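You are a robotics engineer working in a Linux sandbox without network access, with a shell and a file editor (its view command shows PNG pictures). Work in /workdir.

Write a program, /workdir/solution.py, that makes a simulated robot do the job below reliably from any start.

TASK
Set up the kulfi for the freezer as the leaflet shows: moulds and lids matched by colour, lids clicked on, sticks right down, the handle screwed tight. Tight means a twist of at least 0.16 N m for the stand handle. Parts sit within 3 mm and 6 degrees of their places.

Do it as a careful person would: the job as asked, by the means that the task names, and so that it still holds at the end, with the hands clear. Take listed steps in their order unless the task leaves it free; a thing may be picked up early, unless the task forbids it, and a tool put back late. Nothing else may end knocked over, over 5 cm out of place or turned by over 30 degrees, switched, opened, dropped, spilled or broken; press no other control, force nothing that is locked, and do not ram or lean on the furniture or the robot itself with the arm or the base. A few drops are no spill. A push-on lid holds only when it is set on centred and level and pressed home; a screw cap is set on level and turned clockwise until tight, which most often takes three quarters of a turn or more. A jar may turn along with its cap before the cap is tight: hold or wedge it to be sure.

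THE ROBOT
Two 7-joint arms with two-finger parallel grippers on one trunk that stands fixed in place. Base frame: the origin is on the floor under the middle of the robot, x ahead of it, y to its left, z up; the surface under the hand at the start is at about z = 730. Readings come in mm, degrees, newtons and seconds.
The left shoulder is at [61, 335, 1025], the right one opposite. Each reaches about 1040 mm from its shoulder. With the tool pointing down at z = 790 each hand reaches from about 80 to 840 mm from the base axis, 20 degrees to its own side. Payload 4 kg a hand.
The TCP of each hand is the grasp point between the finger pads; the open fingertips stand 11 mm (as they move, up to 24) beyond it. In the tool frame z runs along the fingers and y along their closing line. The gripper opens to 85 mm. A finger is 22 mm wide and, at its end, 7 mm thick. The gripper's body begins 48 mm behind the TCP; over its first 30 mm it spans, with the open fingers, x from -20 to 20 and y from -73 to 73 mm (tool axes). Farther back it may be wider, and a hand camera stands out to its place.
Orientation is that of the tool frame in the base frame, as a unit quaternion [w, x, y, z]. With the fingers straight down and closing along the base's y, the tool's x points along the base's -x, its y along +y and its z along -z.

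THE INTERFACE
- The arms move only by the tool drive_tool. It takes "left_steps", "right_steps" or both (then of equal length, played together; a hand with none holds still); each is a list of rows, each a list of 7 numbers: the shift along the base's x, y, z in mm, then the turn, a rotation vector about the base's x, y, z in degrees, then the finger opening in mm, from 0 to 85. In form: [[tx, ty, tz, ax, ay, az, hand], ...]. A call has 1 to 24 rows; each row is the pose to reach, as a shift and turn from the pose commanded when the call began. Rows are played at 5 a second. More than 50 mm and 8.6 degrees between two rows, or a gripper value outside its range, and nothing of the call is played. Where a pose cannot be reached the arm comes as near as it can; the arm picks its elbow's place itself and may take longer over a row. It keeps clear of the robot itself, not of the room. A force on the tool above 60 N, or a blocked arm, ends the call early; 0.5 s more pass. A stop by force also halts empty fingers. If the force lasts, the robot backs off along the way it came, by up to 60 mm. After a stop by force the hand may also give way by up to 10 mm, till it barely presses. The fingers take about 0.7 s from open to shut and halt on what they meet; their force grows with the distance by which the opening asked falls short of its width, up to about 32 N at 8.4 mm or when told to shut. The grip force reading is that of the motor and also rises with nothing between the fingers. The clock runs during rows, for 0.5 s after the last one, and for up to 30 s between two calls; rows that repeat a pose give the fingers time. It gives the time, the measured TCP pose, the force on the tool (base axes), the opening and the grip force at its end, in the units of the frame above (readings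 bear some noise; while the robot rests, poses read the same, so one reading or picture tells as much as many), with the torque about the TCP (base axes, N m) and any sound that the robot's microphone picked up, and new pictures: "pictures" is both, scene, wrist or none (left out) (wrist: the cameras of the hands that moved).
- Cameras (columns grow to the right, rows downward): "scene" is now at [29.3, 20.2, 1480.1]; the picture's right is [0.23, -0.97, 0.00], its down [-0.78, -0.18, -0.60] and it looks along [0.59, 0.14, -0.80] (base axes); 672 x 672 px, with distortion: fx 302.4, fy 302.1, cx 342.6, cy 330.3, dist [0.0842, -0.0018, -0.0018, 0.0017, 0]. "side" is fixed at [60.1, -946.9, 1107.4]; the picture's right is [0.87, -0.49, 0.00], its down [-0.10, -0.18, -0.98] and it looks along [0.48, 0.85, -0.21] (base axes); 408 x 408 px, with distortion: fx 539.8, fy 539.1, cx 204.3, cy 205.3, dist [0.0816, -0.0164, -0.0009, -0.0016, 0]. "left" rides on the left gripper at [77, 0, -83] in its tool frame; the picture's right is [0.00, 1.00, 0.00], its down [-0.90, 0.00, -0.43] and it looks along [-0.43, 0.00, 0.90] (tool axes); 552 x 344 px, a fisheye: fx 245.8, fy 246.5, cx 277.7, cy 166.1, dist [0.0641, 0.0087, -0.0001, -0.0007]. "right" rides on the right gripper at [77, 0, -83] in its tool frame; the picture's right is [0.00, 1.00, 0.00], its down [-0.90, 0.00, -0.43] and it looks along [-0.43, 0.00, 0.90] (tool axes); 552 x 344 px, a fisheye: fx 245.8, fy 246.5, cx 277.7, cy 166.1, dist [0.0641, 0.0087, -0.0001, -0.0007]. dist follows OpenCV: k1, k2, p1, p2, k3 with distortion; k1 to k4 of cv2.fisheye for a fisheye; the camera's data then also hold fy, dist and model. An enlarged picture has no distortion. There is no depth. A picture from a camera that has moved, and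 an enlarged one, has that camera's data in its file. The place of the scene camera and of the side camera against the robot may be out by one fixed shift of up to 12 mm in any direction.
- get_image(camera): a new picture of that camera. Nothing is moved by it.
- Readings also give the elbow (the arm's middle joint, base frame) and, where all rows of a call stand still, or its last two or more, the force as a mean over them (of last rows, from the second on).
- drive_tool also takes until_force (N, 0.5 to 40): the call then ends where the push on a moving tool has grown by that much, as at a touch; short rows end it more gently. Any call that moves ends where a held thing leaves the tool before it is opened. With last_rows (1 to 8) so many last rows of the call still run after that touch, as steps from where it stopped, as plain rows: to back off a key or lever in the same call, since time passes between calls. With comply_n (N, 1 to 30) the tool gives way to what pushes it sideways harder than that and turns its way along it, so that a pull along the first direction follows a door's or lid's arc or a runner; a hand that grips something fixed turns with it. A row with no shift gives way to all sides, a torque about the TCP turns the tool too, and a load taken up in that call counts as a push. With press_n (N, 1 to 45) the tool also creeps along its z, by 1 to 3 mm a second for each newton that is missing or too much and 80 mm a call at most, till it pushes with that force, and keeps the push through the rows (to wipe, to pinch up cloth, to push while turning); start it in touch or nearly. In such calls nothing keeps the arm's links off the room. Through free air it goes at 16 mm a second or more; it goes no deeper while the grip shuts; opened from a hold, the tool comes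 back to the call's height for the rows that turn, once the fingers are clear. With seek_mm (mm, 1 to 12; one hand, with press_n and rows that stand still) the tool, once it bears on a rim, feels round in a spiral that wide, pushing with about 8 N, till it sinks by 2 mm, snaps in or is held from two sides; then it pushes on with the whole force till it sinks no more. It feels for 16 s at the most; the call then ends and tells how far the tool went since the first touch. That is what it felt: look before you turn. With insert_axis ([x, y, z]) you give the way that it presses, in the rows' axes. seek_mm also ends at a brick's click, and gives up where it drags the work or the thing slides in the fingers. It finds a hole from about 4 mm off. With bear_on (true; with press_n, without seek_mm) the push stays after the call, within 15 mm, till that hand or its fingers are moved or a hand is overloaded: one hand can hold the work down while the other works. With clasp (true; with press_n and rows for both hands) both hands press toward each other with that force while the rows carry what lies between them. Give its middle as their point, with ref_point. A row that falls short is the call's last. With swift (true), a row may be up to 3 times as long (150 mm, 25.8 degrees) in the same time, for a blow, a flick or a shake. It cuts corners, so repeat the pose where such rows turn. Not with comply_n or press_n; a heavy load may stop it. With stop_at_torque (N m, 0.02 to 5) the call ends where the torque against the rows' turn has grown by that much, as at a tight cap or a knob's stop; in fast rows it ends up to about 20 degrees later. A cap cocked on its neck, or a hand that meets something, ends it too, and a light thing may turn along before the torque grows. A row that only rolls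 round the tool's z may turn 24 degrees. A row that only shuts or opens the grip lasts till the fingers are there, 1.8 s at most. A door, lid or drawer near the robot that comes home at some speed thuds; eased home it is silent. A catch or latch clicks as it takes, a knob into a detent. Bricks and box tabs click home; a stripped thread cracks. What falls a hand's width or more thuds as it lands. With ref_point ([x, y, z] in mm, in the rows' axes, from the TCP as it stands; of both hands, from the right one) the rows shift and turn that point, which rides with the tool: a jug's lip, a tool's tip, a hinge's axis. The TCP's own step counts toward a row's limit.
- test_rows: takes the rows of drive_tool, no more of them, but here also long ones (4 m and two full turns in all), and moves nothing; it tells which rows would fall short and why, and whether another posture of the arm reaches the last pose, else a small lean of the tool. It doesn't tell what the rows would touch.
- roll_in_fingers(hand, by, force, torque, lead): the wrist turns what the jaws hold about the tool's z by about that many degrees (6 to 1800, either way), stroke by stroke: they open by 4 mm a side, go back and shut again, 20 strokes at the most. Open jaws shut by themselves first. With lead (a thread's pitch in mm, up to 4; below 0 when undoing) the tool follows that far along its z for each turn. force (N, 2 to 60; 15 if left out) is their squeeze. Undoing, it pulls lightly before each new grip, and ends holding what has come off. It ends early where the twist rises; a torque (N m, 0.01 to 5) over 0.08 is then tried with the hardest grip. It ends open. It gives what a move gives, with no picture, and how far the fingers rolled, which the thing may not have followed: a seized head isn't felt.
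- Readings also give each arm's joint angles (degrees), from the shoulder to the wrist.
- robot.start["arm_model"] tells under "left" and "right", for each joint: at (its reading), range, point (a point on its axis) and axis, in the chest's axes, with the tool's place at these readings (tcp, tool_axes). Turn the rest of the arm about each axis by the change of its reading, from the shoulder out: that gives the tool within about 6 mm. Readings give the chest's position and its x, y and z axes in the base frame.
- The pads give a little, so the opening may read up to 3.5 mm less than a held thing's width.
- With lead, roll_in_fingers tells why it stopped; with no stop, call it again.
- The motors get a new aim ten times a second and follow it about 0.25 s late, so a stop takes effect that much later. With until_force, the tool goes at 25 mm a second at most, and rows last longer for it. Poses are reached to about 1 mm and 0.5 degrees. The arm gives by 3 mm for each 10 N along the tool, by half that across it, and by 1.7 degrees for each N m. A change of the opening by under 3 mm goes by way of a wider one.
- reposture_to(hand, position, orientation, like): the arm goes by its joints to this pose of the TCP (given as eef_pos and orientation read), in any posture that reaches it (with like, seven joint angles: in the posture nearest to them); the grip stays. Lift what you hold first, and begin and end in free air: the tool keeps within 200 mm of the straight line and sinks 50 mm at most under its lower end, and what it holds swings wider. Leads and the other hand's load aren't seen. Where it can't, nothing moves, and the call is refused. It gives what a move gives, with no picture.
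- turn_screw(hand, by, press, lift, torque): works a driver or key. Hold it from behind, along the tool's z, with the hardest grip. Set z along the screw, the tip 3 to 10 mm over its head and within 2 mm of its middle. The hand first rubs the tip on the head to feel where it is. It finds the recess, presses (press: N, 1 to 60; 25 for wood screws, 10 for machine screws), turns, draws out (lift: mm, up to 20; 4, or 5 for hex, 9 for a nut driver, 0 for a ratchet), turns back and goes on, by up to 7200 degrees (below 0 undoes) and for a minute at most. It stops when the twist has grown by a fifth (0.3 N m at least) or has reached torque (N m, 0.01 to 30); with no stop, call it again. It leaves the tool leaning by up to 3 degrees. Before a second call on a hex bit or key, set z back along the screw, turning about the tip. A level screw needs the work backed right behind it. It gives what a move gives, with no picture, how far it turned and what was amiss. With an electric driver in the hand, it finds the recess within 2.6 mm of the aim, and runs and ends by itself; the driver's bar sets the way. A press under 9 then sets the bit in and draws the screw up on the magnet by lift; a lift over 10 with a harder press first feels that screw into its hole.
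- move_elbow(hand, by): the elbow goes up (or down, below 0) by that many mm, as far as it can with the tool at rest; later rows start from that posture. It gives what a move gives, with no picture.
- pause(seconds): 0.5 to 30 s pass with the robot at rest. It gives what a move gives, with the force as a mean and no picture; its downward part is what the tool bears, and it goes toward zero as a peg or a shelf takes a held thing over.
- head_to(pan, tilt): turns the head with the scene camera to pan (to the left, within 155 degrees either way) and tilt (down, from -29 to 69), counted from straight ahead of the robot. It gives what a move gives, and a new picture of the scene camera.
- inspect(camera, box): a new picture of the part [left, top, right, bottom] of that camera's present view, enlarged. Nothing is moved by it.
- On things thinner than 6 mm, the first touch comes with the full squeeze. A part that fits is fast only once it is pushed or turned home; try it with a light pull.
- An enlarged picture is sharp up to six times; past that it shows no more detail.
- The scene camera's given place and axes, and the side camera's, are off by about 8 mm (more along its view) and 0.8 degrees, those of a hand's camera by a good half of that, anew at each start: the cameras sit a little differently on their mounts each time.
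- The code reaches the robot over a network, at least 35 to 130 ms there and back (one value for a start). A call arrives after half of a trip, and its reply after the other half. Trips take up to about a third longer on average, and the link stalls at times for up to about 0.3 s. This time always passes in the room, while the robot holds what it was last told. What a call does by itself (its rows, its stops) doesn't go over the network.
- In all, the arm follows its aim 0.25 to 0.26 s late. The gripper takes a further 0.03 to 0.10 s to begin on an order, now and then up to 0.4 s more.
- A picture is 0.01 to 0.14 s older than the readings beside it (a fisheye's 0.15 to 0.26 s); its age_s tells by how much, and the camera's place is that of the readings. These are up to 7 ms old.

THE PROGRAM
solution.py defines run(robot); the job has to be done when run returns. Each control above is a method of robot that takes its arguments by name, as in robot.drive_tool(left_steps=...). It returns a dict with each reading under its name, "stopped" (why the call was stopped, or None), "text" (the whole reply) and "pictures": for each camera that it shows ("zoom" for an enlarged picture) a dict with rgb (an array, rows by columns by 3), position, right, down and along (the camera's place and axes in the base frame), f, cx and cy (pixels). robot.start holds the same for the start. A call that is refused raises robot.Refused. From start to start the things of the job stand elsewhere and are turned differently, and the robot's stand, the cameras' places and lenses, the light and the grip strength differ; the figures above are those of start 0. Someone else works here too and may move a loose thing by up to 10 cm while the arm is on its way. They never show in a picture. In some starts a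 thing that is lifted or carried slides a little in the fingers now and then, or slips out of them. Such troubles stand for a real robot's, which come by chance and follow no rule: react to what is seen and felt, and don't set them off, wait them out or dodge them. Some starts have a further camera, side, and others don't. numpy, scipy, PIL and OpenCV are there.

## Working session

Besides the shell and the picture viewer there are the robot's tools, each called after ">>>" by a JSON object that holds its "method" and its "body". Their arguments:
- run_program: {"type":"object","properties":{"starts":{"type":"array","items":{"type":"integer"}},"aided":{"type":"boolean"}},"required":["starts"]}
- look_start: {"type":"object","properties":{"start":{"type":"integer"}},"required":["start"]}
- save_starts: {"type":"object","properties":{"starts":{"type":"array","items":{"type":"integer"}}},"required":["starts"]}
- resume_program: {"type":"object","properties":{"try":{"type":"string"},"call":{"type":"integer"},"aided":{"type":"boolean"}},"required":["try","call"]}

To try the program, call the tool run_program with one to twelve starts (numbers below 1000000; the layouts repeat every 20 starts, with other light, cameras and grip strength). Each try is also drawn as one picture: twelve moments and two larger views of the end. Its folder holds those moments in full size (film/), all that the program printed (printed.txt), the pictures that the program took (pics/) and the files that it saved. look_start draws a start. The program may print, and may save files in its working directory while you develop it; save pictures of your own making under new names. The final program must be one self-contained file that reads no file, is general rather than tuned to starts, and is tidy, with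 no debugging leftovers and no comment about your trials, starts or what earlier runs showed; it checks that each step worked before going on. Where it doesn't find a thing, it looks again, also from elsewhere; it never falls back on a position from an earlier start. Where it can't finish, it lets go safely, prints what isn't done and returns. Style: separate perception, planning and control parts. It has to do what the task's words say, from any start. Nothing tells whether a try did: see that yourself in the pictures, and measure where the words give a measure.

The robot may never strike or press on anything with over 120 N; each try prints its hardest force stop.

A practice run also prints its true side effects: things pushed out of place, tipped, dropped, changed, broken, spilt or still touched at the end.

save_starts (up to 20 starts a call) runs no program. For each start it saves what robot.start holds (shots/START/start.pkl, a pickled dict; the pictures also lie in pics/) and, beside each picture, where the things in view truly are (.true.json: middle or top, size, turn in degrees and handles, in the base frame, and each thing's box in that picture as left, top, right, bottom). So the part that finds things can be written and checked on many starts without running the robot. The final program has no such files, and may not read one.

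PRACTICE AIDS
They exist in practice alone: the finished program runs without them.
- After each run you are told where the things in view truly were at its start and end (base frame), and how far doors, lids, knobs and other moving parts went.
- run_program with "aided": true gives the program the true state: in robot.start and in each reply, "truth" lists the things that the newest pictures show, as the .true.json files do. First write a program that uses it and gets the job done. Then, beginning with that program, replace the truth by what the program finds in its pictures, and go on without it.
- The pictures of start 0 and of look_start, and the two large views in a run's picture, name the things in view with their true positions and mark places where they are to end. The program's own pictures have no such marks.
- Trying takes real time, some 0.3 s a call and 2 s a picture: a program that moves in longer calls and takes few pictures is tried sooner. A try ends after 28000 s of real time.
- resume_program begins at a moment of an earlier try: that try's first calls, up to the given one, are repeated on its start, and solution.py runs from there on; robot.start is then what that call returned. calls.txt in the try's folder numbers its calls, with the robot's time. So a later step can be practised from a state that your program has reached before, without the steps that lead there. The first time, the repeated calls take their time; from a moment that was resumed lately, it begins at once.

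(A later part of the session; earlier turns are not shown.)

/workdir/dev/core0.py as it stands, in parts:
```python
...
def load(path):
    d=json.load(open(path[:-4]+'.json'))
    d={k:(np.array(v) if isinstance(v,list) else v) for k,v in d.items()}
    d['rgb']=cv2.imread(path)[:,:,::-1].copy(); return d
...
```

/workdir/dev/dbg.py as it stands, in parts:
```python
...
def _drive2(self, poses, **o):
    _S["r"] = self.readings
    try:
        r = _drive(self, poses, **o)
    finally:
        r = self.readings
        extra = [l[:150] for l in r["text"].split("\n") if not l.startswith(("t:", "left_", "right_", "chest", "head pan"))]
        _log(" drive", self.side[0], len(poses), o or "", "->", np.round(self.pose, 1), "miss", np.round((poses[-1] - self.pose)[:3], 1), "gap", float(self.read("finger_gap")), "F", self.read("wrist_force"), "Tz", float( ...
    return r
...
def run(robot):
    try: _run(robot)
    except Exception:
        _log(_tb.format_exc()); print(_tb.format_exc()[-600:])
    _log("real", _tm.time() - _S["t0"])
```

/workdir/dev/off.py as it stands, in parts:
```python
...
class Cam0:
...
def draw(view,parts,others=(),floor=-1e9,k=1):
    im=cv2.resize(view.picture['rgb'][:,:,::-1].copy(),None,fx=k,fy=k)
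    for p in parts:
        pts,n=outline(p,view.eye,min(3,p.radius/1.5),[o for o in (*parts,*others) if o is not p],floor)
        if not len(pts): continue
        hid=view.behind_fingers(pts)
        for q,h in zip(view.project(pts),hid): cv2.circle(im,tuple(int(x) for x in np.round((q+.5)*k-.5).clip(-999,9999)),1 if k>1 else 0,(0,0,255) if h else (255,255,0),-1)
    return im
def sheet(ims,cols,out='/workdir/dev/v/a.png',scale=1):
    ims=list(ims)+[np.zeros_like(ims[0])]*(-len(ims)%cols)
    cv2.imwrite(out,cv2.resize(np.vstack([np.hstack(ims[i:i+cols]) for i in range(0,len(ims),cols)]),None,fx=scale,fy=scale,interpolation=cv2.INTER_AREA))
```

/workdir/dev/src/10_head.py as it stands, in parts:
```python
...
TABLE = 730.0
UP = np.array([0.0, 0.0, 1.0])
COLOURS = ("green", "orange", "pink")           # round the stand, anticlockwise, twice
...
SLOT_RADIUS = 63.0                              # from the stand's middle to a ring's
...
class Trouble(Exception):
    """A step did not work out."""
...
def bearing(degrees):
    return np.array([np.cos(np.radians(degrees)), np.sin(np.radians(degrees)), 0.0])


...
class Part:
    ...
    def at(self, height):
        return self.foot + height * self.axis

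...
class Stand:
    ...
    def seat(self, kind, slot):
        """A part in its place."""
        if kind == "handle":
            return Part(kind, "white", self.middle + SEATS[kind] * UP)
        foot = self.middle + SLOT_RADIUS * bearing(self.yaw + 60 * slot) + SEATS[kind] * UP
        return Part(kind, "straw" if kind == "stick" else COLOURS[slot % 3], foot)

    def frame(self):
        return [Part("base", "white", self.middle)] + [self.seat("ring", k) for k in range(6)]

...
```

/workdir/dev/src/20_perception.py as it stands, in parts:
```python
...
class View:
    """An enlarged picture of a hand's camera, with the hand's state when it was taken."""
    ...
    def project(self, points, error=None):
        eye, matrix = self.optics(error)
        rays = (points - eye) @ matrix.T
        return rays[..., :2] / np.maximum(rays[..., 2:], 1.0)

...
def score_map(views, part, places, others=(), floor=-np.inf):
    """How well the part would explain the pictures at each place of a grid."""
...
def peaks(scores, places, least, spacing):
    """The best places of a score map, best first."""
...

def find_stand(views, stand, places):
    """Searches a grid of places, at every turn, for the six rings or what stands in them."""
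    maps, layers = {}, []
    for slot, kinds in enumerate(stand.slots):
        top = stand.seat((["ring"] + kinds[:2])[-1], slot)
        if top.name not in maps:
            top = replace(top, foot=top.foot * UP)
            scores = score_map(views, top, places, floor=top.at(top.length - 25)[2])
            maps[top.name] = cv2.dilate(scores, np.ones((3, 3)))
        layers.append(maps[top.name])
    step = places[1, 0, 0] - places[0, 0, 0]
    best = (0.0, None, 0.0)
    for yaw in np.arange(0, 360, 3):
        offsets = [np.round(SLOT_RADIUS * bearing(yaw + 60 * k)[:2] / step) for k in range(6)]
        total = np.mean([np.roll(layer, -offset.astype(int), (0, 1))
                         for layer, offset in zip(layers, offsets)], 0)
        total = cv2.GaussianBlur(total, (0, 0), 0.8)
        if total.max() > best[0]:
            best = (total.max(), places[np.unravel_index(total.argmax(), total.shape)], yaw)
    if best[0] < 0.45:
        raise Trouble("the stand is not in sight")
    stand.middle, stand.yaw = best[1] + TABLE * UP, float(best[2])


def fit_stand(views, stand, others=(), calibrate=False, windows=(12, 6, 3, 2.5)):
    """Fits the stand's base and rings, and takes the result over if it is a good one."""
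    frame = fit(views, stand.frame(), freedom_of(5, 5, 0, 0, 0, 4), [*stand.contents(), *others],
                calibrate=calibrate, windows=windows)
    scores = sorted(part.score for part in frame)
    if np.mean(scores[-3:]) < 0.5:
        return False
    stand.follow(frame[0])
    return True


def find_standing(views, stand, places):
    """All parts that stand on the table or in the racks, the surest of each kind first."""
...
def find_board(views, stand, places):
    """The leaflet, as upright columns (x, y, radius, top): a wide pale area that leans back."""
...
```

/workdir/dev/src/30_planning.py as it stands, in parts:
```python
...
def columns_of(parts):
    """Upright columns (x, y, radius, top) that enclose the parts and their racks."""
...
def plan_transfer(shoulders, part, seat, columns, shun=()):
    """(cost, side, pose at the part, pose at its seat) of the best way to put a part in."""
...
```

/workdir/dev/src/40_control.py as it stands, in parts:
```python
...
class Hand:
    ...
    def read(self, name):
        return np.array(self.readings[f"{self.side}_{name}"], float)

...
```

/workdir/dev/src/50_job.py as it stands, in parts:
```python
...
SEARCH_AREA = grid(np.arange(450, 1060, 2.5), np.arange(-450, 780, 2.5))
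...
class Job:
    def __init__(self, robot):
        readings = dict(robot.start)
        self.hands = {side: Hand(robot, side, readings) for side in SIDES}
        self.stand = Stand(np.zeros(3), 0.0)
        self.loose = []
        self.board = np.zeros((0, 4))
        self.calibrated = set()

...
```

```bash
cd /workdir/dev; cat >> off.py <<'E'
def rundir(r): return glob.glob(f'/workdir/runs/{r}')[0]
def getview(d,n,cams=None):
    k=pickle.load(open(f'{rundir(d)}/v{n:03d}.pkl','rb')); pic=dict(k['pic'],rgb=cv2.imread(f'{rundir(d)}/v{n:03d}.png')[:,:,::-1].copy())
    if cams is None: c=Cam0(); c.error=k['error']
    else: c=cams[k['side']]
    v=View(pic,c,k['pose'],k['gap']); v.n=n; v.k=k; v.load=k['load'] and Part(**k['load'])
    if k['job']: v.stand=Stand(**k['job']['stand']); v.loose=[Part(**p) for p in k['job']['loose']]
    return v
def P_(p): return "%s(%.1f,%.1f,%.1f t%.1f s%.2f)" % (p.name, *p.foot, p.tilt, p.score)
E
cat > t4.py <<'E'
exec(open('/workdir/dev/off.py').read())
for s in (1,2,9,16):
    V=[getview(f'018_start{s}',n) for n in (1,2,3)]
    for c in COLOURS:
        M=score_map(V,Part('ring',c,np.r_[0,0,780.6]),SEARCH_AREA); print(s,c,[(p[:2],round(sc,2)) for p,sc in peaks(M,SEARCH_AREA,.25,25)[:3]])
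sheet([v.picture['rgb'][:,:,::-1] for v in V],3,scale=.7)
E
python3 t4.py
```

```text
1 green [(array([680., 320.]), np.float64(0.91)), (array([687.5, 195. ]), np.float64(0.91)), (array([905. , -32.5]), np.float64(0.37))]
1 orange [(array([740., 230.]), np.float64(0.93)), (array([627.5, 287.5]), np.float64(0.92)), (array([740. ,  32.5]), np.float64(0.33))]
1 pink [(array([735. , 292.5]), np.float64(0.92)), (array([632.5, 225. ]), np.float64(0.89)), (array([1030. ,  422.5]), np.float64(0.28))]
2 green [(array([695. , 157.5]), np.float64(0.88)), (array([692.5,  30. ]), np.float64(0.83)), (array([910. ,  87.5]), np.float64(0.27))]
2 orange [(array([640. , 127.5]), np.float64(0.91)), (array([745.,  60.]), np.float64(0.86)), (array([ 750. , -132.5]), np.float64(0.46))]
2 pink [(array([750. , 122.5]), np.float64(0.9)), (array([637.5,  62.5]), np.float64(0.84)), (array([760., -45.]), np.float64(0.4))]
9 green [(array([692.5, 300. ]), np.float64(0.68)), (array([692.5, 172.5]), np.float64(0.67)), (array([755., -70.]), np.float64(0.51))]
9 orange [(array([750., 205.]), np.float64(0.7)), (array([637.5, 272.5]), np.float64(0.67)), (array([747.5,  17.5]), np.float64(0.54))]
9 pink [(array([637.5, 207.5]), np.float64(0.65)), (array([750., 270.]), np.float64(0.65)), (array([630. , 637.5]), np.float64(0.44))]
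16 green [(array([542.5, 237.5]), np.float64(0.93)), (array([670., 250.]), np.float64(0.93)), (array([905. , -37.5]), np.float64(0.46))]
16 orange [(array([632.5, 300. ]), np.float64(0.93)), (array([580., 185.]), np.float64(0.93)), (array([700.,  15.]), np.float64(0.39))]
16 pink [(array([570., 295.]), np.float64(0.93)), (array([642.5, 190. ]), np.float64(0.91)), (array([685. , 647.5]), np.float64(0.38))]
```

```bash
cd /workdir/dev; python3 - <<'E'
s=open('src/20_perception.py').read()
a=s.index('def find_stand('); b=s.index('def fit_stand(')
s=s[:a]+'''def find_stand(views, stand, places):
    """Searches a grid of places, at every turn, for the six rings or what stands in them."""
    tops = [stand.seat((["ring"] + kinds[:2])[-1], slot) for slot, kinds in enumerate(stand.slots)]
    tops = [replace(top, foot=top.foot * UP) for top in tops]
    step = places[1, 0, 0] - places[0, 0, 0]
    best = (0.0, None, 0.0)
    for view in views:
        maps = {name: cv2.dilate(score_map([view], top, places, floor=top.at(top.length - 25)[2]),
                                 np.ones((3, 3)))
                for name, top in {top.name: top for top in tops}.items()}
        for yaw in range(0, 360, 3):
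            offsets = [np.round(SLOT_RADIUS * bearing(yaw + 60 * k)[:2] / step) for k in range(6)]
            total = np.mean([np.roll(maps[top.name], -offset.astype(int), (0, 1))
                             for top, offset in zip(tops, offsets)], 0)
            total = cv2.GaussianBlur(total, (0, 0), 0.8)
            if total.max() > best[0]:
                best = (total.max(), places[np.unravel_index(total.argmax(), total.shape)], yaw)
    if best[0] < 0.45:
        raise Trouble("the stand is not in sight")
    stand.middle, stand.yaw = best[1] + TABLE * UP, float(best[2])


'''+s[b:]
open('src/20_perception.py','w').write(s)
s=open('src/50_job.py').read()
s=s.replace("Stand(np.zeros(3), 0.0)","Stand(TABLE * UP, 0.0)")
open('src/50_job.py','w').write(s)
s=open('dbg.py').read()
s=s.replace('''l.startswith(("t:", "left_", "right_", "chest", "head pan"))]''','''l.startswith(("t:", "left_", "right_", "chest", "head pan")) and "joints allow" not in l]''').replace("print(_tb.format_exc()[-600:])","print(_tb.format_exc()[-150:])")
open('dbg.py','w').write(s)
E
cat > t4.py <<'E'
exec(open('/workdir/dev/off.py').read())
ims=[]
for s in (1,2,9,16):
    cams={'left':Cam0()}
    V=[getview(f'018_start{s}',n,cams) for n in (1,2,3)]
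    S=Stand(TABLE*UP,0.); t=time.time(); find_stand(V,S,SEARCH_AREA); print(S.middle,S.yaw,time.time()-t)
    print(fit_stand(V,S,calibrate=True,windows=(20,12,6,3,2.5)),S.middle,S.yaw,cams['left'].error)
    t=time.time(); L=find_standing(V,S,SEARCH_AREA); print(time.time()-t,' '.join(map(P_,L)))
    B=find_board(V,S,SEARCH_AREA); print(len(B),B.min(0),B.max(0))
    for v in V:
        im=draw(v,[*S.frame(),*L])
        for q in v.project(np.c_[B[:,:2],np.full(len(B),730)]): cv2.circle(im,tuple(int(x) for x in q),2,(0,0,255),-1)
        ims.append(im)
    for p in L:
        if p.kind=='lid' or p.kind=='mould':
            t=time.time(); k=COLOURS.index(p.colour); cols=np.r_[columns_of([o for o in (*L,*S.frame()) if o is not p]),B]
            try: r=plan_transfer({'left':np.r_[61,335,1025.],'right':np.r_[61,-335,1025.]},p,S.seat(p.kind,k),cols); print('   ',P_(p),round(r[0],1),r[1],r[2][3:5],r[3][3:5],'%.1fs'%(time.time()-t))
            except Trouble as e: print(e)
sheet(ims[:6],3,scale=.9)
E
python3 t4.py
```

```text
[682.5 257.5 730. ] 93.0 5.390392780303955
True [688.26 257.48 730.  ] 92.68840726936664 [-3.84 -2.27 -4.8   0.2   0.39  0.33]
13.063820838928223 pink lid(637.9,112.7,730.4 t0.0 s0.92) orange lid(764.1,17.2,730.1 t0.0 s0.92) orange mould(515.4,412.4,729.7 t0.0 s0.91) green mould(558.5,472.5,731.0 t0.0 s0.91) orange lid(670.5,20.6,730.2 t0.0 s0.91) pink mould(722.0,580.8,728.5 t0.0 s0.91) green lid(704.7,-86.7,730.0 t0.0 s0.90) pink lid(739.8,105.6,730.4 t0.0 s0.90) green lid(949.1,-57.4,730.0 t0.0 s0.90) green mould(751.5,456.8,727.9 t0.0 s0.89) pink mould(519.7,571.9,730.2 t0.0 s0.88) orange mould(648.2,394.5,734.1 t0.0 s0.86) stick(547.8,69.4,734.9 t1.9 s0.83) handle(548.2,148.5,736.1 t0.1 s0.82) stick(552.6,-76.4,734.9 t0.7 s0.80) stick(547.6,105.3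,735.4 t2.0 s0.77) stick(550.9,-58.5,734.9 t0.2 s0.73) stick(550.5,-43.9,735.0 t0.2 s0.73) stick(550.5,-5.0,735.0 t0.5 s0.70) stick(547.4,32.9,735.1 t1.9 s0.69) green mould(680.5,-48.9,729.4 t0.0 s0.65) stick(552.4,-24.0,735.0 t1.3 s0.64) stick(550.1,19.8,734.9 t0.7 s0.54) stick(561.7,102.6,735.0 t3.9 s0.54) stick(934.3,145.1,734.8 t3.3 s0.50) stick(986.9,307.0,735.2 t3.2 s0.49) handle(991.2,525.8,731.8 t1.2 s0.49) handle(486.1,162.9,732.6 t0.9 s0.47) stick(839.0,361.8,736.0 t5.6 s0.46)
288 [810.  90.  11. 756.] [1050.  525.   11. 1010.]
    pink lid(637.9,112.7,730.4 t0.0 s0.92) 1.8 left [ 8.93 10.  ] [-10.99  10.  ] 0.1s
    orange lid(764.1,17.2,730.1 t0.0 s0.92) 0.9 left [-24.32  20.  ] [-4.86 20.  ] 0.0s
    orange mould(515.4,412.4,729.7 t0.0 s0.91) 0.0 left [ 9.67 15.  ] [-4.86 15.  ] 0.0s
    green mould(558.5,472.5,731.0 t0.0 s0.91) 0.0 left [15.45 15.  ] [-1.34 15.  ] 0.0s
    orange lid(670.5,20.6,730.2 t0.0 s0.91) 0.3 left [-37.28  15.  ] [-4.86 15.  ] 0.1s
    pink mould(722.0,580.8,728.5 t0.0 s0.91) 0.0 left [20.39 15.  ] [-10.99  15.  ] 0.0s
    green lid(704.7,-86.7,730.0 t0.0 s0.90) 11.1 right [101.09  40.  ] [46.39 40.  ] 0.4s
    pink lid(739.8,105.6,730.4 t0.0 s0.90) 0.0 left [-18.67  15.  ] [-10.99  15.  ] 0.0s
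    green lid(949.1,-57.4,730.0 t0.0 s0.90) 10.6 right [17.35 45.  ] [46.39 45.  ] 0.1s
    green mould(751.5,456.8,727.9 t0.0 s0.89) 0.0 left [10.01 15.  ] [-1.34 15.  ] 0.0s
    pink mould(519.7,571.9,730.2 t0.0 s0.88) 0.0 left [27.32 15.  ] [-10.99  15.  ] 0.0s
    orange mould(648.2,394.5,734.1 t0.0 s0.86) 0.0 left [ 5.78 15.  ] [-4.86 15.  ] 0.0s
    green mould(680.5,-48.9,729.4 t0.0 s0.65) 0.0 left [-31.79  15.  ] [-1.34 15.  ] 0.0s
[695.   92.5 730. ] 87.0 5.6637725830078125
True [696.3   92.12 730.  ] 88.53553852408248 [ 0.53  0.8  -3.35  0.24  0.02 -0.39]
14.161237001419067 orange mould(719.0,250.8,730.1 t0.0 s0.94) orange mould(547.2,156.5,729.9 t0.0 s0.92) pink mould(775.4,365.5,730.0 t0.0 s0.91) orange lid(775.2,-164.9,729.9 t0.0 s0.91) orange lid(635.6,-174.6,729.9 t0.0 s0.90) green mould(652.3,314.6,732.0 t0.0 s0.89) pink lid(631.4,-75.9,729.9 t0.0 s0.88) pink lid(785.3,-66.5,730.0 t0.0 s0.88) handle(563.8,39.3,732.4 t0.4 s0.86) stick(549.8,-118.8,735.0 t0.7 s0.84) green mould(562.4,314.9,730.7 t0.0 s0.83) pink mould(531.6,480.9,730.3 t0.0 s0.83) stick(550.7,-136.4,735.0 t0.8 s0.74) stick(545.9,-75.6,734.9 t1.3 s0.73) stick(544.8,-61.5,735.0 t1.1 s0.72) stick(546.9,-97.9,735.0 t1.7 s0.70) pink mould(747.8,-31.5,730.1 t0.0 s0.64) stick(874.4,120.8,735.0 t3.0 s0.64) stick(871.2,132.4,735.0 t2.5 s0.62) stick(892.9,113.3,735.2 t1.0 s0.56) stick(544.6,-41.9,734.9 t0.7 s0.51) stick(572.9,326.6,735.2 t2.1 s0.50) handle(868.0,100.2,731.7 t1.2 s0.47) stick(894.6,144.6,735.1 t2.0 s0.47) stick(573.0,305.2,735.3 t2.5 s0.45) stick(984.2,-105.5,735.0 t0.1 s0.45) stick(639.9,317.9,735.2 t5.5 s0.44)
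318 [ 855. -210.   11.  756.] [1050.  285.   11. 1010.]
    orange mould(719.0,250.8,730.1 t0.0 s0.94) 0.0 left [-7.29 15.  ] [-19.85  15.  ] 0.0s
    orange mould(547.2,156.5,729.9 t0.0 s0.92) 0.0 left [-20.15  15.  ] [-19.85  15.  ] 0.0s
    pink mould(775.4,365.5,730.0 t0.0 s0.91) 0.0 left [ 2.45 15.  ] [-25.21  15.  ] 0.0s
    orange lid(775.2,-164.9,729.9 t0.0 s0.91) 0.0 right [13.4 15. ] [38.34 15.  ] 0.1s
    orange lid(635.6,-174.6,729.9 t0.0 s0.90) 0.0 right [15.59 15.  ] [38.34 15.  ] 0.1s
    green mould(652.3,314.6,732.0 t0.0 s0.89) 0.0 left [-1.97 15.  ] [-15.77  15.  ] 0.0s
    pink lid(631.4,-75.9,729.9 t0.0 s0.88) 1.0 right [24.43 10.  ] [34.39 10.  ] 0.2s
there is no way to take the pink lid to its place
    green mould(562.4,314.9,730.7 t0.0 s0.83) 0.9 left [-2.3 15. ] [-15.77  15.  ] 0.1s
    pink mould(531.6,480.9,730.3 t0.0 s0.83) 0.0 left [17.23 15.  ] [-25.21  15.  ] 0.0s
    pink mould(747.8,-31.5,730.1 t0.0 s0.64) 0.8 right [23.84 20.  ] [34.39 20.  ] 0.1s
[692.5 242.5 730. ] 90.0 5.261987924575806
True [689.41 243.21 730.  ] 89.99091606535484 [-2.38  0.69 13.14  0.03 -0.12  0.05]
13.355250120162964 orange mould(552.4,288.2,729.2 t0.0 s0.94) pink mould(740.2,430.3,730.3 t0.0 s0.93) pink lid(756.8,81.7,730.2 t0.0 s0.93) green lid(654.0,-90.6,729.9 t0.0 s0.91) green lid(770.5,-83.0,730.0 t0.0 s0.91) orange lid(669.7,14.3,729.8 t0.0 s0.90) pink lid(650.7,98.0,730.2 t0.0 s0.89) orange lid(763.1,10.5,729.9 t0.0 s0.89) green mould(648.9,471.6,732.5 t0.0 s0.88) pink mould(623.1,626.2,730.2 t0.0 s0.87) orange mould(649.0,393.4,734.2 t0.0 s0.86) green mould(558.9,471.7,732.9 t0.0 s0.85) handle(557.8,148.6,730.5 t0.1 s0.84) stick(578.5,-36.4,735.0 t1.1 s0.76) stick(573.7,-100.9,735.0 t1.3 s0.76) stick(582.3,36.4,735.1 t1.0 s0.75) stick(582.4,73.5,735.0 t1.9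 s0.74) stick(581.6,0.2,735.0 t0.3 s0.74) stick(576.5,-71.7,734.9 t0.8 s0.67) green mould(734.2,-44.1,729.4 t0.0 s0.63) stick(575.6,-18.3,735.0 t0.4 s0.61) stick(574.1,-56.7,735.0 t0.5 s0.60) stick(641.3,459.9,735.3 t2.2 s0.55) stick(584.7,19.9,735.3 t3.7 s0.55) stick(944.7,88.9,735.0 t0.7 s0.47) stick(858.3,302.3,734.7 t3.0 s0.45) stick(566.0,489.7,735.0 t1.1 s0.43)
296 [825.   0.  11. 756.] [1050.  465.   11. 1010.]
    orange mould(552.4,288.2,729.2 t0.0 s0.94) 0.0 left [-5.44 15.  ] [-6. 15.] 0.0s
    pink mould(740.2,430.3,730.3 t0.0 s0.93) 0.0 left [ 7.99 15.  ] [-12.12  15.  ] 0.0s
    pink lid(756.8,81.7,730.2 t0.0 s0.93) 0.6 left [-40.  15.] [-12.12  15.  ] 0.1s
    green lid(654.0,-90.6,729.9 t0.0 s0.91) 2.6 left [-15.66  10.  ] [-2.62 10.  ] 0.3s
    green lid(770.5,-83.0,730.0 t0.0 s0.91) 18.1 right [89.55 45.  ] [45.58 45.  ] 0.5s
    orange lid(669.7,14.3,729.8 t0.0 s0.90) 0.7 left [-7.78 15.  ] [-6. 15.] 0.1s
    pink lid(650.7,98.0,730.2 t0.0 s0.89) 2.7 left [18.1  5. ] [-12.12   5.  ] 0.3s
    orange lid(763.1,10.5,729.9 t0.0 s0.89) 9.1 left [-74.8  20. ] [-6. 20.] 0.5s
    green mould(648.9,471.6,732.5 t0.0 s0.88) 0.7 left [33.08 15.  ] [-2.62 15.  ] 0.0s
    pink mould(623.1,626.2,730.2 t0.0 s0.87) 0.0 left [27.39 15.  ] [-12.12  15.  ] 0.0s
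    orange mould(649.0,393.4,734.2 t0.0 s0.86) 1.0 left [35.67 15.  ] [-6. 15.] 0.1s
    green mould(558.9,471.7,732.9 t0.0 s0.85) 0.1 left [15.35 15.  ] [-2.62 15.  ] 0.0s
    green mould(734.2,-44.1,729.4 t0.0 s0.63) 0.8 left [-29.38  20.  ] [-2.62 20.  ] 0.0s
[605. 245. 730.] 6.0 5.127451658248901
True [603.19 245.   730.  ] 4.6211715854408 [-0.48  0.64  3.5  -0.27 -0.03  0.4 ]
12.820133209228516 pink lid(755.9,93.3,730.2 t0.0 s0.92) orange lid(709.4,2.5,729.9 t0.0 s0.92) orange lid(639.6,0.6,729.8 t0.0 s0.91) green lid(688.4,-72.7,730.0 t0.0 s0.90) green lid(933.7,-56.0,730.0 t0.0 s0.90) pink lid(670.6,97.5,730.2 t0.0 s0.90) green mould(539.8,490.8,734.1 t0.0 s0.89) green mould(708.3,433.9,727.2 t0.0 s0.88) orange mould(534.8,412.7,734.7 t0.0 s0.87) pink mould(545.6,567.6,735.9 t0.0 s0.87) pink mould(673.7,634.7,732.3 t0.0 s0.86) stick(541.2,-39.6,734.8 t1.1 s0.85) orange mould(624.5,406.7,734.6 t0.0 s0.83) stick(544.1,-103.9,735.2 t0.5 s0.82) stick(536.2,71.6,735.0 t2.0 s0.82) handle(534.4,113.4,735.0 t0.1 s0.79) stick(543.3,-61.8,735.0 t0.3 s0.79) stick(544.0,-78.7,735.0 t0.2 s0.78) stick(537.4,35.3,735.1 t1.8 s0.72) stick(540.3,6.6,735.1 t0.5 s0.71) stick(542.4,-25.6,735.1 t0.6 s0.69) green mould(665.2,-36.3,730.1 t0.0 s0.64) stick(543.1,89.5,735.3 t3.6 s0.52) handle(492.3,316.4,732.2 t0.6 s0.48) handle(485.1,158.8,732.8 t0.4 s0.48) stick(553.4,471.4,735.4 t1.7 s0.48) stick(996.2,407.0,735.2 t3.5 s0.47) stick(836.4,253.1,736.1 t6.5 s0.46) stick(947.6,43.8,735.0 t1.4 s0.46)
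304 [810. -45.  11. 756.] [1050.  420.   11. 1010.]
    pink lid(755.9,93.3,730.2 t0.0 s0.92) 0.0 left [-19.18  15.  ] [-4.31 15.  ] 0.0s
    orange lid(709.4,2.5,729.9 t0.0 s0.92) 9.5 left [-97.15  25.  ] [-3.33 25.  ] 0.3s
    orange lid(639.6,0.6,729.8 t0.0 s0.91) 1.2 left [-40.02  20.  ] [-3.33 20.  ] 0.1s
    green lid(688.4,-72.7,730.0 t0.0 s0.90) 6.4 right [102.69  30.  ] [44.04 30.  ] 0.3s
there is no way to take the green lid to its place
    pink lid(670.6,97.5,730.2 t0.0 s0.90) 0.3 left [-31.28  15.  ] [-4.31 15.  ] 0.0s
    green mould(539.8,490.8,734.1 t0.0 s0.89) 1.8 left [-41.98  15.  ] [-7.99 15.  ] 0.1s
    green mould(708.3,433.9,727.2 t0.0 s0.88) 0.0 left [ 8.69 15.  ] [-7.99 15.  ] 0.0s
    orange mould(534.8,412.7,734.7 t0.0 s0.87) 0.0 left [ 9.32 15.  ] [-3.33 15.  ] 0.0s
    pink mould(545.6,567.6,735.9 t0.0 s0.87) 0.3 left [35.64 15.  ] [-4.31 15.  ] 0.0s
    pink mould(673.7,634.7,732.3 t0.0 s0.86) 0.0 left [26.06 15.  ] [-4.31 15.  ] 0.0s
    orange mould(624.5,406.7,734.6 t0.0 s0.83) 0.0 left [ 7.25 15.  ] [-3.33 15.  ] 0.0s
    green mould(665.2,-36.3,730.1 t0.0 s0.64) 0.0 left [-31.57  15.  ] [-7.99 15.  ] 0.0s
```

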